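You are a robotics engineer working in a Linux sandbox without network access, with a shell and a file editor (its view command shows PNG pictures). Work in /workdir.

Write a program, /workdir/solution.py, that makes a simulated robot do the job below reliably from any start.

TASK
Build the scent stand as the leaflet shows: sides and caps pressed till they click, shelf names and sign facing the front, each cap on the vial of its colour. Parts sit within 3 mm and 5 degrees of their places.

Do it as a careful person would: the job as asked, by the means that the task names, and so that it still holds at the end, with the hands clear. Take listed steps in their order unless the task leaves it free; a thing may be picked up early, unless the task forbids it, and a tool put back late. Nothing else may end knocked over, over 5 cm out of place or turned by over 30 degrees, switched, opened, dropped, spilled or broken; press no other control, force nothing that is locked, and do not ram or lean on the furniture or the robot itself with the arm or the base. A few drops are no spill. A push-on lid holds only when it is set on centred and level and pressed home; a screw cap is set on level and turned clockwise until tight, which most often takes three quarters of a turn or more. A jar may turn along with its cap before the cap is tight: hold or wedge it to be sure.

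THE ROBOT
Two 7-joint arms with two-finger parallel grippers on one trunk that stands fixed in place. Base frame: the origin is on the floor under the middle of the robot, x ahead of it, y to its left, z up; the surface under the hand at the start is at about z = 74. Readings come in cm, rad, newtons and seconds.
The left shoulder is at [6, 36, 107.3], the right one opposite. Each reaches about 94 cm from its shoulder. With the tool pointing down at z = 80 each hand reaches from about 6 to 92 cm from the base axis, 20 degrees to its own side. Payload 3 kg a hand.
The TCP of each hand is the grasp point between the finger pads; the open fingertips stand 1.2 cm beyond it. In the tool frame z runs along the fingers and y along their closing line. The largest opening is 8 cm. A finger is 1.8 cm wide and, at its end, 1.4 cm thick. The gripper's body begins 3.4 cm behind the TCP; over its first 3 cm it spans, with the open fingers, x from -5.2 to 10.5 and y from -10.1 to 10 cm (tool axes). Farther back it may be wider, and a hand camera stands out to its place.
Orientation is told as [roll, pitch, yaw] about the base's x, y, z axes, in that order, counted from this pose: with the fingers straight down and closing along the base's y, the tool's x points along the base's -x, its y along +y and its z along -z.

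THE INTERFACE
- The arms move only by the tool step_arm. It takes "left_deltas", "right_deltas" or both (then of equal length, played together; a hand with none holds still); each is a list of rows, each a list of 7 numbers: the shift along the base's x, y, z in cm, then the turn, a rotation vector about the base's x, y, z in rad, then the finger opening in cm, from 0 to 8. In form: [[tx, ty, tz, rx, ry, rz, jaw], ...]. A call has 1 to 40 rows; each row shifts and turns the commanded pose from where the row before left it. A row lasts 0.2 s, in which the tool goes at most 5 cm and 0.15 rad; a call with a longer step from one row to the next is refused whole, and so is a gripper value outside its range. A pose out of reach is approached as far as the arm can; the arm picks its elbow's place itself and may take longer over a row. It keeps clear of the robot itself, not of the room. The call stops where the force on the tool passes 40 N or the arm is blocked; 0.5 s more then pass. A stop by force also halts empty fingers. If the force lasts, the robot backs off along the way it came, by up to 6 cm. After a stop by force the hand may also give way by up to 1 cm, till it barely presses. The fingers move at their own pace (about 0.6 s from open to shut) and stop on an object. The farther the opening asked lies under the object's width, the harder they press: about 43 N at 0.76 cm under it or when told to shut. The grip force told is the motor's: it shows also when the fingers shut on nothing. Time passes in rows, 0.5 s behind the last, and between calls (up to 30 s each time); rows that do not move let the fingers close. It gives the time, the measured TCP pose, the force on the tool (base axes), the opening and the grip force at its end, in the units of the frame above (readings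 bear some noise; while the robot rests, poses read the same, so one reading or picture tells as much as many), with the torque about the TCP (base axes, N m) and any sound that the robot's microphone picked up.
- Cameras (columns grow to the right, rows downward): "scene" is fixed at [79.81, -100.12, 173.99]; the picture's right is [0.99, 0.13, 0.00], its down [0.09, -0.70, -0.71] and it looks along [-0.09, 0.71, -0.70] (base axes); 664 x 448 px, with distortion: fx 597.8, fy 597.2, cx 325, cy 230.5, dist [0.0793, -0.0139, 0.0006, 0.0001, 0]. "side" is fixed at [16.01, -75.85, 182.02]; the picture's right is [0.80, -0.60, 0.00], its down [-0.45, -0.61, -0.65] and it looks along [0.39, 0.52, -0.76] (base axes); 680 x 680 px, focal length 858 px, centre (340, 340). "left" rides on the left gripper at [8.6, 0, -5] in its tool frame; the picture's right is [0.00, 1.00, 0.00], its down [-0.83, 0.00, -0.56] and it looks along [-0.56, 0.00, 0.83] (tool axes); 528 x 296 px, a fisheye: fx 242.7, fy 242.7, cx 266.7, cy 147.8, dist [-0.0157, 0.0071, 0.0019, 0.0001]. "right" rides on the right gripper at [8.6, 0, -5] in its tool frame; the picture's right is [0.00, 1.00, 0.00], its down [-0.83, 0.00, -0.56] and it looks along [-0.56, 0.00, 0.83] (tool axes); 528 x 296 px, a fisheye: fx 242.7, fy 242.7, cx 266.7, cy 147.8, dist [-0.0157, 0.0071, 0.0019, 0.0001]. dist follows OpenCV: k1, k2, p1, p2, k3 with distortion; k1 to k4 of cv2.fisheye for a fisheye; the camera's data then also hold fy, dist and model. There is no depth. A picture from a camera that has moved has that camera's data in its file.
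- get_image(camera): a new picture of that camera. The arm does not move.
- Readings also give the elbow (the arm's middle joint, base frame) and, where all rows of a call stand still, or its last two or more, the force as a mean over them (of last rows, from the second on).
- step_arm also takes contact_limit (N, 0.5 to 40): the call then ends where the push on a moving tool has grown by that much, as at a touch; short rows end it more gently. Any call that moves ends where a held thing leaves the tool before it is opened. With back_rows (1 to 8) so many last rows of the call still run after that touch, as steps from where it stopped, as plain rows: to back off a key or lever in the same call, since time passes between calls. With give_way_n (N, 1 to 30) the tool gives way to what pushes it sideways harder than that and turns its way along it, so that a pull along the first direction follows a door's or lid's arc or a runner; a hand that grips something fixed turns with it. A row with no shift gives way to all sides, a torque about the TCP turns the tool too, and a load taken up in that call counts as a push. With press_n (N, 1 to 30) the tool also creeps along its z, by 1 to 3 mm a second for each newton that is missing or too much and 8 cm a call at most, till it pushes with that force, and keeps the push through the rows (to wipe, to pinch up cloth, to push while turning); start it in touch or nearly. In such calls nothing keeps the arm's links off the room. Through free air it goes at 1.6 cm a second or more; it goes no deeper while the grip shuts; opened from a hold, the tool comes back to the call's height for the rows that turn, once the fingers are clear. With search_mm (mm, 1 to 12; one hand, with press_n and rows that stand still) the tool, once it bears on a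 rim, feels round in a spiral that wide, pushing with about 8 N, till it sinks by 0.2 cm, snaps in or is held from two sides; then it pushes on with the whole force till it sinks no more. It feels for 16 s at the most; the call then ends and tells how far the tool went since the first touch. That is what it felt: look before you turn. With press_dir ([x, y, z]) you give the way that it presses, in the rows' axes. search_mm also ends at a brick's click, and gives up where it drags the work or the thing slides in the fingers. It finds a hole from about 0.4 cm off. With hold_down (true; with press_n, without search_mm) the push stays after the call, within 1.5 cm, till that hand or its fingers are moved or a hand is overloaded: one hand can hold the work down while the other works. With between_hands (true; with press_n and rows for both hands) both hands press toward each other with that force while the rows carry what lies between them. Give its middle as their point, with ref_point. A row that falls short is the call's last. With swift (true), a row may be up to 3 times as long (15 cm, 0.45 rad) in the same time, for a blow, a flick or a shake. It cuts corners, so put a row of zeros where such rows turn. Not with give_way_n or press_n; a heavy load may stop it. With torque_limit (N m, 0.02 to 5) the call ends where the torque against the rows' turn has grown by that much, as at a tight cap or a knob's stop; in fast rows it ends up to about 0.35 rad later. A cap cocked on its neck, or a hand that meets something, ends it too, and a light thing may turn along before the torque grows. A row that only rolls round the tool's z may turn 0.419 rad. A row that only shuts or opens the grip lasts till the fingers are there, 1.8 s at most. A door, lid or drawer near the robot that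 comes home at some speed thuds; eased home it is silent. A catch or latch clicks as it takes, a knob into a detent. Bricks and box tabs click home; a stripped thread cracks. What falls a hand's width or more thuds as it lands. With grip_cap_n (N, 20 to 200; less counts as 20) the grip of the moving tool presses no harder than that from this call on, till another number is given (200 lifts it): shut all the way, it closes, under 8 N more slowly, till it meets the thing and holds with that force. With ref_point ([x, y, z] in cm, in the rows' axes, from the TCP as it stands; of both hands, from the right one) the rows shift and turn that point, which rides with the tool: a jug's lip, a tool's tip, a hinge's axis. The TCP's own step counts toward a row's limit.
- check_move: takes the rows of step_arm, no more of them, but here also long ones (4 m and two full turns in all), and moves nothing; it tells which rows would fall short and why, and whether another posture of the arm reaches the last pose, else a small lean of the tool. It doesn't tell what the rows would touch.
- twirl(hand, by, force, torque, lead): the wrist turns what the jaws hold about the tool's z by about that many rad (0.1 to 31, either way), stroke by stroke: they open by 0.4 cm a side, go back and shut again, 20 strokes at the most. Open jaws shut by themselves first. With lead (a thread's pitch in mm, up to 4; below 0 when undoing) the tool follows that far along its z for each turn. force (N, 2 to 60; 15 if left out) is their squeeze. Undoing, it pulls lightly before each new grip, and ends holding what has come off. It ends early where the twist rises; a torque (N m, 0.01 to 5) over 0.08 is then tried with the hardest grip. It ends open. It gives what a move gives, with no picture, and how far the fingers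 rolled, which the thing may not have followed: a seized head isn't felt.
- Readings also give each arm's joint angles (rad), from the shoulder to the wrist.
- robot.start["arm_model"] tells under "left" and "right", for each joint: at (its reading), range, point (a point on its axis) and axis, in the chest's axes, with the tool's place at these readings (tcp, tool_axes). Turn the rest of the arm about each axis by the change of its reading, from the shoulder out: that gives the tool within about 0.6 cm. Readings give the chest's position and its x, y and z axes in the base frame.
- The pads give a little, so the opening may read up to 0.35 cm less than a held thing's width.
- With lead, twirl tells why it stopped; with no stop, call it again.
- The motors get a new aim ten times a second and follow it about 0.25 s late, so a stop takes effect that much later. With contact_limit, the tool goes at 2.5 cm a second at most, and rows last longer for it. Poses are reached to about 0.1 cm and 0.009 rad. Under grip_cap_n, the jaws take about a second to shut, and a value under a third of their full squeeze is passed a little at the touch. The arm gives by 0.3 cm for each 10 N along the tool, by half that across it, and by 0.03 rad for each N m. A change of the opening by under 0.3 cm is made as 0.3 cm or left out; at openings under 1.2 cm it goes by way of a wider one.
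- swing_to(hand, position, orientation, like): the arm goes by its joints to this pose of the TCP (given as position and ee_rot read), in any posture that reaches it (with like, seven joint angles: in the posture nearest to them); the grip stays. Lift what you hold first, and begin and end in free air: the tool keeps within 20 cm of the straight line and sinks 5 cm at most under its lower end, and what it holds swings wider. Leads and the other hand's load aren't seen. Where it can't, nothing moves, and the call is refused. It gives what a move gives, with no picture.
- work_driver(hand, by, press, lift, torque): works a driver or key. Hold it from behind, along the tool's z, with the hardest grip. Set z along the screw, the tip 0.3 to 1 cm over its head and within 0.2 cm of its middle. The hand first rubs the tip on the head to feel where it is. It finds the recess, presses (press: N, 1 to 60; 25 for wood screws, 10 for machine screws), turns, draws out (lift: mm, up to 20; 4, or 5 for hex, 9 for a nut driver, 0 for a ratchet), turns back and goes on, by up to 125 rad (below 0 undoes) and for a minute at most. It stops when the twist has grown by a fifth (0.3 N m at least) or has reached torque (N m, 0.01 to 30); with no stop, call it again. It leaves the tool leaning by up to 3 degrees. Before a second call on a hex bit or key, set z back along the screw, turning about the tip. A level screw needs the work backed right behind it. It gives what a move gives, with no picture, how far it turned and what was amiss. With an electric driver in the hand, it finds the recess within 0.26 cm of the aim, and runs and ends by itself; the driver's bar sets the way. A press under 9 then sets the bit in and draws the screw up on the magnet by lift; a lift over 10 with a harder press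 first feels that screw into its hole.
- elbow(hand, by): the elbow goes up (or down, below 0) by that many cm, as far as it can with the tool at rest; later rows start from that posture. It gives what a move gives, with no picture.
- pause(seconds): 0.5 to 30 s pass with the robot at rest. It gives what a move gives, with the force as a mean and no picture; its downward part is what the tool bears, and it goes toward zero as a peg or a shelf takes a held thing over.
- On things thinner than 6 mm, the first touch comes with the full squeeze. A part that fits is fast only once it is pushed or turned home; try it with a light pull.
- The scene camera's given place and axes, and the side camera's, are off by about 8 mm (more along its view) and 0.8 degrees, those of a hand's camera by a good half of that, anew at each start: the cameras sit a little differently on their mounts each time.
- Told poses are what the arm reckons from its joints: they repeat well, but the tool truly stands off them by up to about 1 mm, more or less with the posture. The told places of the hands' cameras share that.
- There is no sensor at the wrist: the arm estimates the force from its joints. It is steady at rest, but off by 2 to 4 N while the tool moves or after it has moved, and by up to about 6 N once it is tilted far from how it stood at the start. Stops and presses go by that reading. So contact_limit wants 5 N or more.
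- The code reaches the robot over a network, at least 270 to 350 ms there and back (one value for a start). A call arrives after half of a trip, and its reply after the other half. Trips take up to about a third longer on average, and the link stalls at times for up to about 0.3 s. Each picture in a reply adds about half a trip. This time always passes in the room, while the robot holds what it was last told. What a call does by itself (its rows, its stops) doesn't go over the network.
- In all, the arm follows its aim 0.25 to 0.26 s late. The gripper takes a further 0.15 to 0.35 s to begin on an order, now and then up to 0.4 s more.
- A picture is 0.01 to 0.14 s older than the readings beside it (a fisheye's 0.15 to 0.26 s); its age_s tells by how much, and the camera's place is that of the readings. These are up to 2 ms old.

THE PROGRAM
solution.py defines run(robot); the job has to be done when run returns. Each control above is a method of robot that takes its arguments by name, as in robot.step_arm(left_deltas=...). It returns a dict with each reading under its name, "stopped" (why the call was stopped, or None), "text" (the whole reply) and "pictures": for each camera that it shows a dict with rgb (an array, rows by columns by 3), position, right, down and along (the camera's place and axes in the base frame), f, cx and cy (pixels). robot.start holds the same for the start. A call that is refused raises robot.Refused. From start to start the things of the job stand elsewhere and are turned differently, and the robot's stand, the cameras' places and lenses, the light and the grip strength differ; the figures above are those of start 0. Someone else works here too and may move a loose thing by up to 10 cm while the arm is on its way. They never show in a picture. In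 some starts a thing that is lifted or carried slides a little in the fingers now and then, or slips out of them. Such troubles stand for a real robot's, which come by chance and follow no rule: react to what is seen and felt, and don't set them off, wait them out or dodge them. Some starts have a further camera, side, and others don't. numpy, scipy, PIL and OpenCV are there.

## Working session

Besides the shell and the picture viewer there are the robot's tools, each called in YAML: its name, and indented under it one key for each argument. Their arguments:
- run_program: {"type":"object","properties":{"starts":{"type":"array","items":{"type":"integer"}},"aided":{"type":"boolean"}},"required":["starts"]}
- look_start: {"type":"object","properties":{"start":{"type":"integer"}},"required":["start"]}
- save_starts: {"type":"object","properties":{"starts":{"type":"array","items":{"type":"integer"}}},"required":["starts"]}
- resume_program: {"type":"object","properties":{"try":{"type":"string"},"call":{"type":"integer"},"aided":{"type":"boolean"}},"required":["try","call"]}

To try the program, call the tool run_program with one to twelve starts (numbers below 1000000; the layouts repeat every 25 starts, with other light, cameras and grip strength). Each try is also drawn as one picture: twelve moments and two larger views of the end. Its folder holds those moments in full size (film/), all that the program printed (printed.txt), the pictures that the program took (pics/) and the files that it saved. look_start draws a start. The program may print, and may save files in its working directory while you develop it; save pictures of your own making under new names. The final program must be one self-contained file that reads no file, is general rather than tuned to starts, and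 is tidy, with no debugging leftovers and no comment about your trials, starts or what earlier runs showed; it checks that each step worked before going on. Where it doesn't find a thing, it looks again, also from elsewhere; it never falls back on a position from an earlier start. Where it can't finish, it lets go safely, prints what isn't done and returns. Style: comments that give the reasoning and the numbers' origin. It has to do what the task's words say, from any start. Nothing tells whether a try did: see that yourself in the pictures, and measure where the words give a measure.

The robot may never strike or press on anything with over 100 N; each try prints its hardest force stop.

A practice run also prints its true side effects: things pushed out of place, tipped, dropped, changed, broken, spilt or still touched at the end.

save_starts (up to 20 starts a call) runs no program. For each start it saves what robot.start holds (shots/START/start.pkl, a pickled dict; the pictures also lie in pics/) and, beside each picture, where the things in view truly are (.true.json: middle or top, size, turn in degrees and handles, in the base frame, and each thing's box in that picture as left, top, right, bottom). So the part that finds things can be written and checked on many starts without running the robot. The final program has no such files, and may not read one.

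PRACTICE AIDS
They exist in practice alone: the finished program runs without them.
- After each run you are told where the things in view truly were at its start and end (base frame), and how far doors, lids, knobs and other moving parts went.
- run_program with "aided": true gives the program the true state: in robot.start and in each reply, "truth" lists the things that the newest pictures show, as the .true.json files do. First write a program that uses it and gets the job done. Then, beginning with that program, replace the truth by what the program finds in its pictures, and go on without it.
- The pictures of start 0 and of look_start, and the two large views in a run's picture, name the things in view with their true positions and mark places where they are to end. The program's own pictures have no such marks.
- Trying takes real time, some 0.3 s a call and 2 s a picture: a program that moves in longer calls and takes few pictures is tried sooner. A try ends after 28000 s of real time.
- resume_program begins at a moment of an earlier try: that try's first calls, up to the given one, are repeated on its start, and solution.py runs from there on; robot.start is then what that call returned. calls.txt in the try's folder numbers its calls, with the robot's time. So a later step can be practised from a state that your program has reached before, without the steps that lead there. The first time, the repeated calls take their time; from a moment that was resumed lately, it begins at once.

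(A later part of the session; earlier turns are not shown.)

```bash
cd /workdir && sed -n 1,520p src/80_job.py
```

```text
# ---------------------------------------------------------------------------
# Handling the parts
# ---------------------------------------------------------------------------

class Hands(Scene):
    """Taking, setting down and mounting one part; each step checks itself and raises Trouble if it failed."""

    HOVER = 6.0   # a part is looked at from at least this far above its grip
    LIGHT = 8     # N; twice the error of the force estimate
    PRESS = 30    # N; the most that the robot's own press gives
    SEATED = 0.5  # cm; a part that is not home lies at least twice this off it, on a peg or a rim

    def __init__(self, robot):
        super().__init__(robot)
        self.subject = None  # the part that is being handled

    def approach(self, arm, tool, height):
        """Bring the tool to at least `height` above a pose, in the posture that was planned for it."""
        self.travel(arm, shifted(tool, height * UP))
        arm.lift_elbow()

    def hover_over(self, thing, arm, grip, tool):
        """Bring the fingers over a thing, look at it, and give `tool` corrected by what is seen."""
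        self.subject, believed, arm.jaw = thing, thing.pose, grip.opening
        self.approach(arm, tool, self.HOVER)
        if not self.refit([thing], [self.look(arm)]):
            raise Trouble(f'the {thing.name} is not where it was')
        thing.pose[2, 3] = (thing.pose[2, 3] + believed[2, 3]) / 2  # one view from above tells heights poorly
        return thing.pose @ inverse(believed) @ tool

    def descend(self, arm, tool, to):
        """Move level till over a tool pose, then down to `to` cm above it."""
        self.move(arm, shifted(tool, max(to, arm.aim[2, 3] - tool[2, 3]) * UP), shifted(tool, to * UP), pace=0.3)

    def reach_for(self, thing, plan):
        """Bring the open fingers to their places at a thing, and give the tool's pose there."""
        arm, tool = plan.arm, self.hover_over(thing, plan.arm, plan.grip, plan.pick)
        near = shifted(tool, 2.5 * unit(UP - tool[2, 1] * tool[:3, 1]))  # the last bit goes along the pads
        self.descend(arm, near, self.HOVER - 2.5)
        self.move(arm, near, tool, pace=0.3, contact_limit=Arm.TOUCH)
        return tool

    def drag(self, thing, plan):
        arm, way = plan.arm, (plan.goal - thing.pose)[:3, 3]
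        arm.feel(shifted(self.reach_for(thing, plan), -0.8 * UP))
        arm.press(self.LIGHT, 5)
        arm.press(self.LIGHT, 20, way)
        thing.pose = shifted(thing.pose, way)
        self.rise(arm)
        self.check_left(arm, thing)

    def check_left(self, arm, thing):
        """Look at what a hand has just left on the table."""
        if not self.refit([thing], [self.look(arm)]):
            raise Trouble(f'the {thing.name} did not stay where it was left')

    def take(self, thing, plan):
        arm = plan.arm
        self.shut(arm, thing, plan.grip, self.reach_for(thing, plan))
        try:
            self.move(arm, shifted(arm.aim, 2.5 * UP), pace=0.25)
            gripped = thing.pose
            self.see_load(arm)
            if thing.gap_to(gripped) > 0.9:
                raise Trouble(f'the {thing.name} has slid in the fingers')
        except Trouble:  # here it can still go back to where it came from
            if arm.load:
                self.lower(arm)
            raise

    def shut(self, arm, thing, grip, tool):
        # Shut at full speed, a finger would strike the part; steps of 0.45 cm make the touch gentle.
        opening = arm.set_jaw(*(grip.width + np.array([0.9, 0.45, 0])), 0)
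        if not -0.7 < opening - grip.width < 0.4:  # the pads give
            arm.set_jaw(max(grip.opening, opening))
            raise Trouble(f'the fingers missed the {thing.name}')
        off = (inverse(arm.pose) @ tool)[:3, 3] * (1, 0, 1)  # along y the fingers have centred it
        arm.load, arm.hold, arm.grip = thing, pose(off) @ inverse(tool) @ thing.pose, grip

    def let_go(self, arm):
        arm.load = None
        arm.set_jaw(arm.grip.opening)
        self.rise(arm)

    def lower(self, arm):
        """Let a load down till it touches something, and let go of it."""
        arm.feel(shifted(arm.aim, (TABLE + FINGERTIP - arm.aim[2, 3]) * UP))
        arm.load.pose = arm.pose @ arm.hold
        self.let_go(arm)

    def rise(self, arm):
        arm.relax()
        self.move(arm, shifted(arm.aim, self.HOVER * UP), pace=0.3)

    def see_load(self, arm):
        """Correct the pose in which an arm holds its load; give the view, and whether the load was recognised."""
        view = self.look(arm)
        arm.load.pose = view.tool @ arm.hold
        arm.load.pose, support = held_pose(arm.load, view, self.things(arm.load))
        arm.hold = inverse(view.tool) @ arm.load.pose
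        return view, support > 0.33

    def aimed(self, arm, goal):
        """The tool pose that brings what the arm holds to `goal`; a round thing keeps its spin."""
        if arm.load.round:
            goal = goal @ pose(axes=about('z', heading_of((inverse(goal) @ arm.aim @ arm.hold)[:3, 0])))
        return goal @ inverse(arm.hold)

    def set_down(self, plan):
        arm, thing = plan.arm, plan.arm.load
        self.approach(arm, plan.place, 3)
        self.see_load(arm)
        tool = self.aimed(arm, plan.goal)
        self.descend(arm, tool, 3)
        arm.feel(shifted(tool, -0.3 * UP))
        thing.pose = tool @ arm.hold
        self.let_go(arm)
        self.check_left(arm, thing)

    def put_away(self, arm):
        """Set down what an arm holds: upright if the grip allows that, else as it hangs from the fingers."""
        thing, others = arm.load, self.things(arm.load)
        for axes in (None, FINGERS_DOWN @ arm.hold[:3, :3]):
            plan = self.planner.staging(thing, others, *self.planner.holding(arm), self.when_due(thing), axes)
            if plan:
                return self.set_down(plan)
        self.travel(arm, self.planner.over_open_table(arm, others))
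        self.lower(arm)
        raise Trouble(f'the {thing.name} had to be put down anyhow')

    def hand_over(self, plan):
        """Pass a part to the other hand, which stands it upright."""
        giver, taker, thing = plan.arm, self.other(plan.arm), plan.arm.load
        self.travel(giver, plan.place)
        self.see_load(giver)
        tool, taker.jaw = thing.pose @ plan.second.tool, plan.second.opening
        way = taker.way_out(tool)
        self.fly(taker, way[-1])
        try:
            self.move(taker, way[0], backed(tool, 4), pace=0.5)
            self.move(taker, tool, pace=0.3, contact_limit=Arm.TOUCH)
            self.shut(taker, thing, plan.second, tool)
            giver.load = None
            giver.set_jaw(plan.grip.opening)
        finally:  # whichever hand is empty has to leave the way it came
            empty = giver if taker.load else taker
            self.move(empty, backed(empty.aim, 4), *empty.way_out(empty.aim)[[0, -1]], pace=0.4)
        self.put_away(taker)

    def line_up(self, arm):
        """Bring what an arm holds just above its home, by sight; give the tool pose that has it home."""
        part = arm.load
        for _ in range(3):
            view, recognised = self.see_load(arm)
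            if not recognised:
                raise Trouble(f'the {part.name} has shifted in the fingers')
            if not self.refit(self.stand, [view]):
                raise Trouble('the stand is not where it was')
            if part.round:  # a vial has 0.1 cm of play in its pocket, a shelf a little less on its pegs
                fit([view], [Body(part.bearers, (0.08, 0.08, 0.03, 0.002, 0.002, 0.005))], self.things(), (4, 3))
            tool = self.aimed(arm, part.home)
            error = np.linalg.norm((tool - arm.aim)[:2, 3]) + 10 * np.linalg.norm(turn_between(arm.aim, tool))
            self.descend(arm, tool, part.depth + 1.5)
            if error < 0.5:  # a larger correction is worth a look of its own
                break
        return tool

    def insert(self, plan):
        arm, part, clicks = plan.arm, plan.arm.load, self.link.clicks
        self.approach(arm, plan.place, part.depth + 2)
        tool = self.line_up(arm)

        def short():
            part.pose = arm.pose @ arm.hold
            arm.check_load()
            return arm.pose[2, 3] - tool[2, 3]

        # While it presses, the tool gives way sideways: else the tight fits jam.
        arm.feel(shifted(tool, -0.1 * UP))
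        arm.press(self.LIGHT, 6, give_way_n=2)
        if short() > 0.6 * part.depth:  # it bears on the rim
            arm.press(10, 6, search_mm=4)
        if not -0.8 < short() < 0.6 * part.depth:
            raise Trouble(f'the {part.name} did not go in')
        if self.link.clicks == clicks if part.clicks else short() > 0.2:  # a shelf may bind on its pegs
            arm.press(self.PRESS, 12, give_way_n=2)
        part.pose, part.pushes, part.jammed = part.home, 0, False
        self.let_go(arm)
        view, seen = self.look(arm), part.at(part.home)
        self.refit(self.stand + [part], [view])
        body = Body([seen], np.repeat([0.3, 0.03], 3))
        fit([view], [body], self.things(part) + [seen], (8, 4, 3))
        if part.clicks and self.link.clicks > clicks:
            part.mounted = True
        elif body.support < 0.5 or seen.gap_to(part.home) > self.SEATED:
            raise Trouble(f'the {part.name} does not sit in its place')
        else:
            part.mounted = not part.clicks

    def push_home(self, part):
        """Push a part that sits in its place with the fingertips till it clicks."""
        pushes, clicks = pushes_for(part), self.link.clicks
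        stances = self.planner.stances(part, self.things(part), pushes)
        plan = self.planner.join(pushes, stances, stances, part.home)
        if not plan:
            raise Trouble(f'no hand can get at the {part.name} to press it')
        arm, tool = plan.arm, self.hover_over(part, plan.arm, plan.grip, plan.pick)
        self.descend(arm, tool, 3)
        arm.feel(shifted(tool, -0.1 * UP))
        arm.press(self.PRESS, 10, give_way_n=2)
        for _ in range(6):  # 0.1 cm more adds about 3 N, till the robot's own limit of 40 N stops it
            if self.link.clicks > clicks or arm.step([[0, 0, -0.1, 0, 0, 0, 0]])['stopped']:
                break
        proud = (arm.pose - part.home @ plan.grip.tool)[2, 3] > 0.3  # the task's tolerance
        self.rise(arm)
        part.pushes += 1
        # What is down and has borne the hardest push twice can only have clicked before, unheard among other noises.
        if self.link.clicks > clicks or part.pushes >= 2 and not proud:
            part.pose, part.mounted = part.home, True
        elif proud:
            part.jammed = True
            raise Trouble(f'the {part.name} has jammed')


# ---------------------------------------------------------------------------
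# The job
# ---------------------------------------------------------------------------

class Job(Hands):
    ATTEMPTS = 8  # at one step
    STEPS = 12    # for one part: it may have to be cleared of others, stood up, brought nearer, mounted and pushed
    FAIR = 0.35   # a plan that scores less is worth looking for a detour

    @property
    def undone(self):
        return [part for part in self.parts if not part.mounted]

    def carry_out(self, part, plan, finish):
        fallen = not part.upright
        self.take(part, plan)
        finish(plan)
        if fallen:  # it may have lain on the mark that tells its faces apart
            self.review(part.middle, [part])

    def set_aside(self, part):
        """Move a part into the open: upright, or else as it lies, or else on any face.  Tell whether a hand could."""
        others = self.things(part)
        picks = self.planner.picks(part, others)
        for axes in (None, part.pose[:3, :3], *FACES):
            plan = self.planner.staging(part, others, *picks, self.when_due(part), axes)
            if plan:
                self.carry_out(part, plan, self.set_down)
                return True
        return False

    def slide(self, part):
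        """Slide a flat part to where it is easier to take; tell whether a hand could."""
        plan = np.ptp(apply(part.pose, part.shape.skin)[:, 2]) < 4 and self.planner.dragging(part, self.things(part))
        if plan:
            self.drag(part, plan)
        return bool(plan)

    def make_room(self, part):
        """Set a part aside if the growing stand would put it out of the gripper's reach."""
        def access():
            return [self.planner.picks(part, things)[1].scores.max(initial=0)
                    for things in (self.things(part), self.when_due(part))]

        now, later = access()
        if max(now, later) < self.FAIR and self.slide(part):
            now, later = access()
        if later < min(0.5, now):
            self.set_aside(part)

    def best_plan(self, part):
        """A plan that takes a part home; or else one that stands it where such a plan is to be had."""
        others = self.things(part)
        plan = self.planner.homeward(part, others)(part.pose) if part.upright else None
        if plan and plan.score > self.FAIR:
            return plan, self.insert
        picks = self.planner.picks(part, others)
        detour = self.planner.staging(part, others, *picks, others)
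        if plan and not (detour and detour.score > plan.score + 0.15):
            return plan, self.insert
        passing = None if detour and (part.upright or detour.score > 0.5) else self.planner.hand_over(part, *picks)
        if passing and not (detour and detour.score > passing.score):
            return passing, self.hand_over
        return detour, self.set_down

    def clear_around(self, part):
        """No hand can do anything with a part where it lies: move it, or a loose neighbour, into the open."""
        def gap(thing):
            return part.shape.distance(apply(inverse(part.pose) @ thing.pose, thing.shape.skin)).min()

        near = sorted((thing for thing in self.undone if gap(thing) < 12), key=gap)  # the part itself comes first
        # The first one that frees a grip, once those before it are gone too, is surely in the way.
        freeing = (thing for count, thing in enumerate(near, 1) if self.planner.picks(part, self.things(*near[:count]))[0])
        blocking, touching = next(freeing, None), [thing for thing in near[1:] if gap(thing) < 0.5]
        if not (blocking and self.set_aside(blocking) or self.slide(part) or any(map(self.set_aside, touching))):
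            raise Trouble(f'no hand can get at the {part.name}')

    def advance(self):
        """Bring the first part that is not mounted one step nearer to it."""
        part, *later = self.undone
        self.subject = part
        if part.gap_to(part.home) < self.SEATED * (1 + part.clicks) and not part.jammed:
            if part.clicks:
                self.push_home(part)
            else:
                part.pose, part.mounted = part.home, True
            return
        # What has fallen on the part would be lifted with it, and what lies on the stand would be built in.
        if any(self.set_aside(thing) for thing in later if beneath(part, thing) or beneath(thing, part.at(part.home))):
            return
        plan, finish = self.best_plan(part)
        if plan:
            self.carry_out(part, plan, finish)
        else:
            self.clear_around(part)

    def empty_hands(self):
        for arm in self.arms:
            if arm.load:
                self.rise(arm)
                self.put_away(arm)

    def clear_hands(self):
        """Park both arms.  A wrist may have wound itself up: rows can't undo that, a swing in free air can."""
        for arm in self.arms:
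            try:
                arm.relax()
                self.park(arm)
            except Trouble:
                with suppress(Trouble):
                    arm.go(shifted(arm.aim, 15 * UP), pace=0.4)
        for arm in self.arms:
            with suppress(Trouble):
                arm.swing(arm.parking, arm.usual_joints)

    def recover(self):
        """After trouble: set down what is still held, get the hands clear, and see anew where things are."""
        if not self.planner:
            self.clear_hands()
            return
        self.shunned += [arm.aim for arm in self.arms]
        subject = self.subject or self.board
        centre = self.board.middle if subject.pose is None else subject.middle
        lost = [thing for thing in self.undone if thing.pose is None or thing is subject and thing not in self.loads]
        try:
            self.empty_hands()
        finally:
            self.clear_hands()
        self.review(centre, lost)

    def persist(self, step, *arguments):
        """Do a step, and after trouble set things right and do it again."""
        for attempt in range(self.ATTEMPTS):
            try:
                if attempt:
                    self.recover()
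                return step(*arguments)
            except Trouble:
                if attempt == self.ATTEMPTS - 1:
                    raise
        return None

    def prepare(self):
        self.persist(self.survey)
        for part in self.parts:
            self.persist(self.make_room, part)

    def build(self):
        """Mount the parts in the leaflet's order, then look the stand over; what is amiss is mounted again."""
        steps = Counter()
        while self.undone:
            part = self.undone[0]
            steps[part] += 1
            if steps[part] > self.STEPS:
                raise Trouble(f'the {part.name} would not go to its place')
            self.persist(self.advance)
            if not self.undone:
                self.subject = None
                self.persist(self.review, self.board.middle)

    def leave(self):
        """End with nothing in the hands and both away from the table."""
        for _ in range(self.ATTEMPTS):
            with suppress(Trouble):
                self.empty_hands()
        self.clear_hands()


def run(robot):
    job = Job(robot)
    try:
        job.prepare()
        job.build()
    except Trouble as trouble:
        print(f'Not finished: {trouble}.  Not in place: {", ".join(part.name for part in job.undone) or "nothing known"}.')
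    finally:
        job.leave()
```

```bash
cd /workdir && cat src/10_geometry.py src/20_parts.py src/25_gripper.py
```

```text
import copy
import itertools
from collections import Counter, namedtuple
from contextlib import suppress
from functools import cache, cached_property

import cv2
import numpy as np
from scipy import ndimage
from scipy.spatial import cKDTree
from scipy.spatial.transform import Rotation

# ---------------------------------------------------------------------------
# Poses: 4 x 4 matrices, lengths in cm
# ---------------------------------------------------------------------------

UP = np.array([0.0, 0.0, 1.0])
TABLE = 74.0  # height of the table top, as the robot's description gives it
FINGERS_DOWN = np.diag([-1.0, 1.0, -1.0])  # tool axes at roll = pitch = yaw = 0


def pose(place=(0, 0, 0), axes=np.eye(3)):
    matrix = np.eye(4)
    matrix[:3, :3], matrix[:3, 3] = axes, place
    return matrix


def inverse(matrix):
    return pose(-matrix[:3, 3] @ matrix[:3, :3], matrix[:3, :3].T)


def apply(matrix, points):
    return np.asarray(points) @ matrix[:3, :3].T + matrix[:3, 3]


def shifted(matrix, by):
    return pose(matrix[:3, 3] + by, matrix[:3, :3])


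def backed(tool, by):
    """A tool's pose, drawn back along its fingers."""
    return shifted(tool, -by * tool[:3, 2])


def turn(vector):
    """Rotation matrix of a rotation vector (rad)."""
    return cv2.Rodrigues(np.asarray(vector, float))[0]


def turn_between(start, end):
    """Rotation vector, in the base's axes, that takes one pose's axes to another's."""
    return Rotation.from_matrix(end[:3, :3] @ start[:3, :3].T).as_rotvec()


def about(axis, degrees):
    return turn(np.eye(3)['xyz'.index(axis)] * np.radians(degrees))


def heading_of(vector):
    return np.degrees(np.arctan2(vector[1], vector[0]))


def swing_between(start, end):
    """Rotation vector of the least turn that takes one direction to another."""
    axis = np.cross(start, end)
    return unit(axis) * np.arctan2(np.linalg.norm(axis), start @ end)


def tilt_of(directions):
    """Degrees from straight up."""
    return np.degrees(np.arccos(np.clip(directions[..., 2], -1, 1)))


def carried(frames, points):
    """Points given in a frame, for each of an array of frames."""
    return np.float32(points) @ np.float32(frames[:, :3, :3]).transpose(0, 2, 1) + np.float32(frames[:, None, :3, 3])


def unit(vectors):
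    return vectors / (np.linalg.norm(vectors, axis=-1, keepdims=True) + 1e-12)


def tool_axes(heading, lean=0.0):
    """Tool axes whose camera looks toward `heading`, the fingers leaning that way by `lean`.

    The fingers always close level.  A positive lean lowers the hand camera, a negative one raises it.
    """
    return about('z', heading) @ about('y', -lean) @ FINGERS_DOWN


def best_of(options):
    """Of pairs of a merit and something, the best; (0, None) if there is none."""
    return max(options, key=lambda option: option[0], default=(0, None))


def spaced(low, high, step):
    """Evenly spaced numbers from low to high, ends included, at most `step` apart."""
    return np.linspace(low, high, max(2, int(np.ceil((high - low) / step - 1e-9)) + 1))


def lattice(low, high, step):
    """Evenly spaced points that fill a box; it may be flat."""
    return np.array(list(itertools.product(*(spaced(a, b, step) if b > a else [a] for a, b in zip(low, high)))))


def box_distance(points, low, high):
    """Signed distance of points from a box that lies along the axes."""
    excess = np.maximum(np.asarray(low) - points, points - np.asarray(high))
    return np.linalg.norm(np.maximum(excess, 0), axis=-1) + np.minimum(excess.max(axis=-1), 0)


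# ---------------------------------------------------------------------------
# The kit: shapes of its parts and what the leaflet asks for
# ---------------------------------------------------------------------------

# What tells a part's front from its back: on the face with this normal, the points `ink` differ from
# the points `blank`, in the direction `colour` of (log red/green, log blue/green, log brightness).
Mark = namedtuple('Mark', 'normal ink blank colour')
BRIGHTER = np.array([0.0, 0.0, 1.0])


class Shape:
    """A part in its own frame: solids (to hide and to hit things), visible edges and coloured skin."""

    EDGE_STEP = 0.4  # spacing of edge samples: about 3 px from the usual viewing distance
    SKIN_STEP = 0.6  # spacing of skin samples: finer than the thinnest piece of the gripper

    def __init__(self, kind, tone):
        self.kind, self.tone = kind, tone
        self.mark = None  # only where the outline does not show the front
        self.boxes, self.rods, self.hulls, self.edges, self.faces = [], [], [], [], []

    def line(self, start, end):
        start, end = np.array(start, float), np.array(end, float)
        length = np.linalg.norm(end - start)
        inset = min(0.3, 0.3 * length)  # corners are rounded and blurred
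        along = spaced(inset, length - inset, self.EDGE_STEP)[:, None]
        self.edges.append((start + along * unit(end - start), unit(end - start) + 0 * along))

    def loop(self, corners):
        for start, end in zip(corners, corners[1:] + corners[:1]):
            self.line(start, end)

    def rectangle(self, x, half_x, half_y, z):
        self.loop([(x + i * half_x, j * half_y, z) for i, j in ((-1, -1), (1, -1), (1, 1), (-1, 1))])

    def ring(self, x, y, radius, z):
        angle = np.linspace(0, 2 * np.pi, max(12, int(20 * radius)), endpoint=False)
        cos, sin = np.cos(angle), np.sin(angle)
        self.edges.append((np.c_[x + radius * cos, y + radius * sin, z + 0 * cos], np.c_[-sin, cos, 0 * cos]))

    def block(self, half_x, half_y, height):
        """A box that stands on z = 0, with all its edges."""
        self.box((-half_x, -half_y, 0), (half_x, half_y, height))
        self.rectangle(0, half_x, half_y, 0)
        self.rectangle(0, half_x, half_y, height)
        for x, y in itertools.product((-half_x, half_x), (-half_y, half_y)):
            self.line((x, y, 0), (x, y, height))

    def box(self, low, high):
        self.boxes.append((np.array(low, float), np.array(high, float)))
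        self.hulls.append(np.array(list(itertools.product(*np.linspace(low, high, 3).T))))
        for axis, (sign, level) in itertools.product(range(3), ((-1, low), (1, high))):
            points = lattice(*(np.where(np.arange(3) == axis, level, end) for end in (low, high)), self.SKIN_STEP)
            self.faces.append((points, sign * np.eye(3)[axis] + 0 * points, None))

    def rod(self, x, y, radius, bottom, top, tone=None, top_tone=None):
        """A cylinder along z; its outline depends on the view, so it has no fixed edges."""
        self.rods.append((x, y, radius, bottom, top))
        angle = np.linspace(0, 2 * np.pi, max(6, int(12 * radius)), endpoint=False)
        outward = np.c_[np.cos(angle), np.sin(angle), 0 * angle]
        self.hulls.append(np.vstack([(x, y, z) + radius * outward for z in (bottom, top)]))
        for z in spaced(bottom, top, self.SKIN_STEP):
            self.faces.append(((x, y, z) + radius * outward, outward, tone))
        disc = np.vstack([np.zeros((1, 3))] + [r * outward for r in spaced(0, radius, self.SKIN_STEP)[1:-1]])
        self.faces.append(((x, y, top) + disc, UP + 0 * disc, top_tone))
        self.faces.append(((x, y, bottom) + disc, 0 * disc - UP, top_tone))

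    def finish(self):
        self.edge_points = np.vstack([points for points, _ in self.edges])
        self.edge_tangents = np.vstack([tangents for _, tangents in self.edges])
        self.edge_numbers = np.concatenate([[k] * len(points) for k, (points, _) in enumerate(self.edges)])
        skin = np.vstack([points for points, _, _ in self.faces])
        normals = np.vstack([normals for _, normals, _ in self.faces])
        tones = np.concatenate([[tone or self.tone] * len(points) for points, _, tone in self.faces])
        outside = self.distance(skin + 0.05 * normals) > 0
        self.skin, self.normals, self.tones = skin[outside], normals[outside], tones[outside]
        self.low, self.high = self.skin.min(axis=0), self.skin.max(axis=0)
        self.middle = (self.low + self.high) / 2
        self.radius = np.linalg.norm(self.high - self.middle)
        return self

    def distance(self, points):
        """Signed distance of points from the solid."""
        distances = [box_distance(points, low, high) for low, high in self.boxes]
        for x, y, radius, bottom, top in self.rods:
            radial = np.stack([np.hypot(points[..., 0] - x, points[..., 1] - y), points[..., 2]], axis=-1)
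            distances.append(box_distance(radial, (-radius, bottom), (radius, top)))
        return np.min(distances, axis=0)

    def outline(self, eye):
        """Edge samples seen from `eye` (in this frame): points, tangents and the number of each edge."""
        points, tangents, numbers = [self.edge_points], [self.edge_tangents], [self.edge_numbers]
        for k, (x, y, radius, bottom, top) in enumerate(self.rods):
            toward = np.arctan2(eye[1] - y, eye[0] - x)
            spread = np.arccos(min(1.0, radius / (np.hypot(eye[0] - x, eye[1] - y) + 1e-9)))
            heights = spaced(bottom + 0.25, top - 0.25, self.EDGE_STEP)[:, None]
            for j, angle in enumerate((toward - spread, toward + spread)):
                points.append((x + radius * np.cos(angle), y + radius * np.sin(angle), 0) + heights * UP)
                tangents.append(UP + 0 * heights)
                numbers.append(np.full(len(heights), len(self.edges) + 2 * k + j))
        return np.vstack(points), np.vstack(tangents), np.concatenate(numbers)

    def hides(self, eye, points, shrink=0.03):
        """Which of the sight lines from `eye` to the points pass through the solid."""
        rays = points - eye + 1e-9
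        hidden = np.zeros(len(points), bool)
        for low, high in self.boxes:
            first, second = (low + shrink - eye) / rays, (high - shrink - eye) / rays
            enter, leave = np.minimum(first, second).max(axis=1), np.maximum(first, second).min(axis=1)
            hidden |= np.maximum(enter, 0) < np.minimum(leave, 1)
        for x, y, radius, bottom, top in self.rods:
            offset = eye[:2] - (x, y)
            square = (rays[:, :2] ** 2).sum(axis=1)
            nearest = -(rays[:, :2] @ offset) / square
            half = np.sqrt(np.maximum(nearest ** 2 - (offset @ offset - (radius - shrink) ** 2) / square, 0))
            first, second = (bottom + shrink - eye[2]) / rays[:, 2], (top - shrink - eye[2]) / rays[:, 2]
            enter = np.maximum(nearest - half, np.minimum(first, second))
            leave = np.minimum(nearest + half, np.maximum(first, second))
            hidden |= np.maximum(enter, 0) < np.minimum(leave, 1)
        return hidden


# Sizes of the kit in cm, measured on its parts.  Every part's frame has x to the right and y to the
# back, as seen from the stand's front, and its origin in the middle of the face that it stands on.
FRONT = np.array([0.0, -1.0, 0.0])
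PLANK = 1.8            # thickness of the board and the shelves
SIDE_X = 8.5           # the slots, and so the sides and all pegs, stand this far from the middle
TENON = 1.0            # a side's tenon reaches this far into its slot
STEP_FRONTS = (-8.7, -3.5, 1.7, 6.9)  # three steps and the post
STEP_TOPS = (1.85, 4.85, 7.85, 13.6)
PEG_YS = (-6.1, -0.9, 4.3, 7.8)
PEG = 1.2              # height of a peg
POCKET_X, POCKET_RADIUS, POCKET_DEPTH = 4.0, 1.6, 1.0
VIAL_HEIGHT = 5.9
CAP_HEIGHT = 1.8
CAP_OVERLAP = 1.35     # a cap that is home reaches this far down the neck
RACK_HEIGHT, RACK_SLOTS = 1.6, (-3.0, 3.0)

# The leaflet, from the lowest shelf in front to the highest: the shelf, its left vial, its right vial.
LEAFLET = (('brown', 'orange', 'blue'), ('pink', 'red', 'purple'), ('cream', 'yellow', 'green'))


def board_shape():
    shape = Shape('board', 'brown')
    shape.block(10.95, 9.45, PLANK)  # 22 x 19 less the bevel
    for x in (-SIDE_X, SIDE_X):
        shape.rectangle(x, 0.7, 4.12, PLANK)
    shape.loop([(-2.15, -5.95, PLANK), (2.15, -5.95, PLANK), (0, -8.4, PLANK)])  # the arrow at the front
    arrow = lattice((-0.7, -7.2, PLANK), (0.7, -6.4, PLANK), 0.2)
    shape.mark = Mark(UP, arrow, np.vstack([arrow + (x, 0, 0) for x in (-4, 4)]), BRIGHTER)
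    return shape.finish()


def add_side(shape, x=0.0, z=0.0):
    """A stepped side with its shoulder at height z."""
    profile = [(STEP_FRONTS[0], z)]
    for front, back, height, peg_y in zip(STEP_FRONTS, STEP_FRONTS[1:] + (8.7,), STEP_TOPS, PEG_YS):
        top = z + height
        shape.box((x - 0.6, front, z), (x + 0.6, back, top))
        shape.rod(x, peg_y, 0.37, top, top + PEG)
        shape.ring(x, peg_y, 0.37, top + PEG)
        profile += [(front, top), (back, top)]
    profile.append((8.7, z))
    shape.box((x - 0.6, -4, z - TENON), (x + 0.6, 4, z))
    for face in (x - 0.6, x + 0.6):
        shape.loop([(face, *corner) for corner in profile + [(4, z), (4, z - TENON), (-4, z - TENON), (-4, z)]])
    for corner in profile:
        shape.line((x - 0.6, *corner), (x + 0.6, *corner))


def side_shape():
    shape = Shape('side', 'beech')
    add_side(shape)
    return shape.finish()


def rack_shape(loaded=False):
    shape = Shape('rack', 'beech')
    shape.block(5.45, 6.0, RACK_HEIGHT)
    for x in RACK_SLOTS if loaded else ():
        add_side(shape, x, RACK_HEIGHT)
    return shape.finish()


def shelf_shape(colour, left_scent, right_scent):
    shape = Shape('shelf', colour)
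    shape.block(10.97, 2.39, PLANK)
    swatch = lattice((-8.8, -2.4, 0.7), (-7.6, -2.4, 1.1), 0.2)  # each name has its vial's colour beside it
    shape.mark = Mark(FRONT, swatch, swatch * (-1, 1, 1), unit(hue_of(left_scent) - hue_of(right_scent)))
    for sign in (-1, 1):
        shape.ring(sign * SIDE_X, 0, 0.43, PLANK)
        shape.ring(sign * SIDE_X, 0, 0.43, 0)
        shape.ring(sign * POCKET_X, 0, POCKET_RADIUS, PLANK)
    return shape.finish()


def sign_shape():
    shape = Shape('sign', 'black')
    shape.block(10.96, 0.89, 4.2)
    # The title is shorter than the line under it, so these patches also tell if the sign is upside down.
    title, beside = (lattice((left, -0.9, 2.6), (right, -0.9, 3.2), 0.2) for left, right in ((-3.6, 3.6), (4.6, 7.4)))
    shape.mark = Mark(FRONT, title, np.vstack([beside, beside * (-1, 1, 1)]), BRIGHTER)
    return shape.finish()


def vial_shape(colour):
    shape = Shape('vial', colour)
    shape.rod(0, 0, 1.5, 0, 4.5, colour, 'glass')
    shape.rod(0, 0, 0.9, 4.5, VIAL_HEIGHT - 0.03, 'glass', 'cream')
    for z in (0.08, 0.48, 4.36):  # the bevelled foot, and the label's edges
        shape.ring(0, 0, 1.5, z)
    shape.ring(0, 0, 0.73, VIAL_HEIGHT)  # the white stopper
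    return shape.finish()


def cap_shape(colour):
    shape = Shape('cap', colour)
    shape.rod(0, 0, 1.33, 0, CAP_HEIGHT - 0.08)  # the top's rim is bevelled
    shape.ring(0, 0, 1.3, CAP_HEIGHT - 0.06)
    shape.ring(0, 0, 1.33, 0.05)
    shape.ring(0, 0, 1.0, 0)
    circle = np.array([about('z', angle)[0] for angle in range(0, 360, 15)])
    shape.mark = Mark(-UP, 0.7 * circle, 1.14 * circle, -BRIGHTER)  # the hollow is darker than its rim
    return shape.finish()


# The turns that bring each face of a box down.
FACES = np.array([about('x', angle) for angle in (0, 90, 180, 270)] + [about('y', 90), about('y', 270)])


def resting(shape, axes):
    """The pose in which a shape, turned as by `axes`, settles on the table, with its middle over the origin."""
    down = -axes[2]
    face = np.sign(down) * (np.abs(down) == np.abs(down).max())
    if not shape.boxes and abs(down[2]) < 0.7:
        face = unit(down * (1, 1, 0))
    axes = turn(swing_between(axes @ face, -UP)) @ axes
    return pose(np.r_[-axes[:2] @ shape.middle, TABLE - (shape.skin @ axes[2]).min()], axes)


class Thing:
    """A part of the kit, with all that is known about where it is and where it belongs.

    It belongs at `seat`, in the frame of the first of its `bearers`, and slides into that by `depth`.
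    """

    def __init__(self, name, shape, bearers=(), seat=(0, 0, 0), depth=0.0):
        self.name, self.shape, self.kind = name, shape, shape.kind
        self.bearers, self.seat, self.depth = list(bearers), pose(seat), depth
        self.round = not shape.boxes
        self.clicks = self.kind in ('side', 'cap')
        self.pose = None
        self.mounted = False
        self.pushes = 0      # how often it was pushed with the fingertips since it was put in
        self.jammed = False  # whether such a push has left it standing proud

    @property
    def middle(self):
        return apply(self.pose, self.shape.middle)

    @property
    def upright(self):
        return tilt_of(self.pose[:3, 2]) < 8  # more than a fit is off by

    @property
    def home(self):
        bearer = self.bearers[0]
        return (bearer.pose if bearer.mounted else bearer.home) @ self.seat

    def gap_to(self, other_pose):
        """How far any point of it is from where another pose has it; a round thing may be spun."""
        points = self.shape.skin * ((0, 0, 1) if self.round else 1)
        return np.linalg.norm(apply(self.pose, points) - apply(other_pose, points), axis=1).max()

    def at(self, other_pose):
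        """A stand-in for this thing at another pose, to plan with."""
        twin = copy.copy(self)
        twin.pose = other_pose
        return twin


def make_kit():
    """The board, and the other parts in the order of the leaflet's steps."""
    board = Thing('board', board_shape())
    board.mounted = True
    sides = [Thing(f'{hand} side', side_shape(), [board], (x, 0, PLANK), TENON)
             for hand, x in (('left', -SIDE_X), ('right', SIDE_X))]
    shelves, vials, caps = [], [], []
    for (colour, *scents), y, z in zip(LEAFLET, PEG_YS, STEP_TOPS):
        shelves.append(Thing(f'{colour} shelf', shelf_shape(colour, *scents), [board] + sides, (0, y, PLANK + z), PEG))
        for scent, x in zip(scents, (-POCKET_X, POCKET_X)):
            vials.append(Thing(f'{scent} vial', vial_shape(scent), shelves[-1:], (x, 0, PLANK - POCKET_DEPTH), POCKET_DEPTH))
            caps.append(Thing(f'{scent} cap', cap_shape(scent), vials[-1:], (0, 0, VIAL_HEIGHT - CAP_OVERLAP), CAP_OVERLAP))
    sign = Thing('sign', sign_shape(), [board] + sides, (0, PEG_YS[-1], PLANK + STEP_TOPS[-1]), PEG)
    return board, sides + shelves + [sign] + vials + caps


# ---------------------------------------------------------------------------
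# The gripper's shape (from the robot's description and its own pictures), and how it can hold each part
# ---------------------------------------------------------------------------

FINGERTIP = 1.2  # beyond the TCP


def finger_boxes(opening):
    """Both fingers, in the tool frame: the slim end, then the shank that thickens outward."""
    inner = opening / 2
    pieces = ((0.9, 1.4, -0.6, FINGERTIP), (1.0, 2.0, -1.5, -0.6), (1.1, 2.6, -3.4, -1.5))
    return [((-half_width, y, back), (half_width, y + thickness, front))
            for half_width, thickness, back, front in pieces for y in (inner, -inner - thickness)]


BODY_BOXES = (((-2.2, -10.3, -6.0), (2.2, 10.3, -3.4)),    # the body widens toward the wrist
              ((-3.2, -10.3, -11.0), (3.2, 10.3, -6.0)),
              ((-5.4, -2.0, -8.6), (0, 2.0, -4.6)),        # the box on its back
              ((7.4, -1.5, -8.5), (11.4, 1.5, -4.9)),      # the camera
              ((0, -1.5, -10.5), (10.5, 1.5, -7.0)),       # the camera's stalk
              ((-4.6, -4.6, -24.0), (4.6, 4.6, -11.0)))    # flange and last link
# In the forearm's frame: the wrist's housing, the cheek that passes it on one side, and the forearm proper.
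FOREARM_BOXES = (((-5, -5, -5), (5, 3, 5)), ((-22, 3, -5), (5, 13, 5)), ((-36, -5.5, -5.5), (-18, 5.5, 5.5)))


def surface(boxes, step):
    """Points on the faces of boxes."""
    grids = [lattice(low, high, step) for low, high in boxes]
    return np.vstack([grid[box_distance(grid, *box) > -1e-6] for grid, box in zip(grids, boxes)])


@cache
def finger_points(opening):
    return surface(finger_boxes(opening), 0.7)


BODY_POINTS = np.vstack([surface(BODY_BOXES[:-1], 1.1), surface(BODY_BOXES[-1:], 2.5)])
FOREARM_POINTS = surface(FOREARM_BOXES, 2.5)

# The tool's pose in the part's frame; the opening to come in with; the part's width there; and
# how good a grip it is, 0 being the best.
Grip = namedtuple('Grip', 'tool opening width flaw')
PLAY = 1.3  # the fingers come in opened this much wider than the part

# Where a part can be held: a point between the pads, the part's axis along which they close, its width there,
# how far beyond the TCP that point may lie (the fingertips must stay off the table), and the flaw.
SITES = {
    # Best is the third step: it is over the tenon, so a press does not tip the side, and near the middle of its weight.
    # The second step and the post leave the arm more freedom.  A fallen side is taken by an edge or a corner.
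    'side': [((0, 2.7, 6.8), 'x', 1.2, (0,), 0), ((0, -2.4, 3.8), 'x', 1.2, (0,), 0.45), ((0, 7.8, 12.4), 'x', 1.2, (0,), 0.7),
             ((0, -2.4, 1.925), 'z', 5.85, (0.8, 1.1), 0.8), ((0, 7.8, 10.5), 'y', 1.8, (0.8, 1.1), 0.9),
             ((0, -7.6, 0.925), 'z', 1.85, (0.8, 1.1), 1.2)] + [((0, y, 0.9), 'x', 1.2, (0,), 1.0) for y in (-7.5, 0, 7.5)],
    'shelf': [((x, 0, 0.9), axis, width, backs, (x / 7) ** 2) for x in (-6.8, -3.4, 0, 3.4, 6.8)
              for axis, width, backs in (('y', 4.8, (0.55, 0.75, 0.95, 1.15)), ('z', 1.8, (0,))) if axis == 'y' or abs(x) != 3.4],
    'sign': [((x, 0, z), 'y', 1.8, (0,), 0.15 * (z - 2.4) + (x / 7) ** 2) for x in (-6, -3, 0, 3, 6) for z in (2.4, 3.0, 3.6)]
            + [((x, 0, 2.1), 'z', 4.2, (0.55, 0.85), (x / 7) ** 2) for x in (-6, -3, 0, 3, 6)],
    'vial': [((0, 0, z), 'y', 3.0, (back,), 0.15 * abs(z - 3) + 0.4 * (z < 2)) for z, back in ((3, 0.2), (3.3, 0.3), (3.5, 0.5), (1.2, 0.2))]
            + [((0, 0, VIAL_HEIGHT / 2), 'z', VIAL_HEIGHT, (0.2,), 1.0)],
    'cap': [((0, 0, 0.9), 'y', 2.7, (0.5, 0.65, 0.8, 0.95), 0), ((0, 0, 0.9), 'z', CAP_HEIGHT, (0.2,), 1.0)]
           + [((0, 0, z), 'y', 2.7, (0.95,), 0.5) for z in (0.45, 1.35)]}
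CLOSING_ALONG = {'x': tool_axes(90), 'y': tool_axes(0), 'z': about('x', 90) @ tool_axes(0)}


@cache
def plain_grips(shape):
    """Grips at the SITES from all round, but for those in which the gripper would run into the part."""
    grips = []
    for point, axis, width, backs, flaw in SITES[shape.kind]:
        rolls = (0, 180) if shape.boxes or axis == 'z' else (0,)  # across a round part, its own spin gives the other
        for back, lean, roll in itertools.product(backs, range(-180, 180, 5), rolls):
            axes = CLOSING_ALONG[axis] @ about('y', lean) @ about('z', roll)
            grip = Grip(pose(point - back * axes[:, 2], axes), width + PLAY, width, flaw + 0.5 * (back - backs[0]))
            if shape.distance(apply(grip.tool, np.vstack([finger_points(grip.opening), BODY_POINTS[::3]]))).min() > 0.25:
                grips.append(grip)
    return grips


def pocket_grips(shape, leans, ends):
    """A shelf can be pinched from pocket to pocket, which needs no room beside it and lets the tool lean out
    to a far one; or, less firmly, from a pocket to one of its `ends`."""
    wall = np.sqrt(POCKET_RADIUS ** 2 - 0.9 ** 2)  # where a finger's two corners meet a pocket's wall
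    inner, outer, end = POCKET_X - wall, POCKET_X + wall, shape.high[0]
    pinches = [(0, 2 * inner, 0.3)] + [(sign * (outer + end) / 2, end - outer, 1.2) for sign in ends]
    grips = []
    for (x, width, flaw), heading, lean in itertools.product(pinches, (90, -90), leans):
        axes = tool_axes(heading, lean)
        corner = np.array([x, 0, PLANK - POCKET_DEPTH + 0.15])  # the fingers' lowest corner just clears the floor
        tcp = corner + (0.9 * abs(axes[2, 0]) - 0.45 * axes[2, 2]) * UP - (FINGERTIP - 0.45) * axes[:, 2]
        grips.append(Grip(pose(tcp, axes), width + 1.2, width, flaw + (lean / 35) ** 2))
    return grips


def grips_for(thing):
    """Leaning by over 20 degrees, a finger has only one corner in a pocket: a squeeze would drive it up the wall."""
    pockets = thing.kind == 'shelf' and tilt_of(thing.pose[:3, 2]) < 40  # it may lean on something
    return plain_grips(thing.shape) + (pocket_grips(thing.shape, range(-20, 21, 4), (-1, 1)) if pockets else [])


def touches(frame, point, headings, leans):
    """Ways to put the shut fingertips on a point of a part; they are laid out in `frame`, which has z up."""
    return [Grip(frame @ pose(point - FINGERTIP * axes[:, 2], axes), 0, 0, 0)
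            for axes in itertools.starmap(tool_axes, itertools.product(headings, leans))]


def pushes_for(thing):
    """Shut fingertips on a cap's top, or on the peg that stands over the middle of a side's tenon."""
    point = np.array([0, PEG_YS[1], STEP_TOPS[1] + PEG]) if thing.kind == 'side' else CAP_HEIGHT * UP
    return touches(pose(), point, range(0, 360, 90), range(-20, 21, 5))


def drags_for(thing):
    """Ways to slide a part over the table.  Without a squeeze, one corner of each finger in a shelf's pockets
    is enough; anything else follows the fingertips that bear on it, as they have more friction than the table."""
    if thing.kind == 'shelf' and thing.upright:
        return pocket_grips(thing.shape, range(-40, 41, 4), ())
    skin = apply(thing.pose, thing.shape.skin)
    middle = skin.mean(axis=0)
    top = skin[np.linalg.norm((skin - middle)[:, :2], axis=1) < 1.6, 2].max(initial=middle[2])  # the fingertips span 3.2 cm
    return touches(inverse(thing.pose), np.r_[middle[:2], top + 0.5], range(0, 360, 15), range(-20, 21, 10))
```

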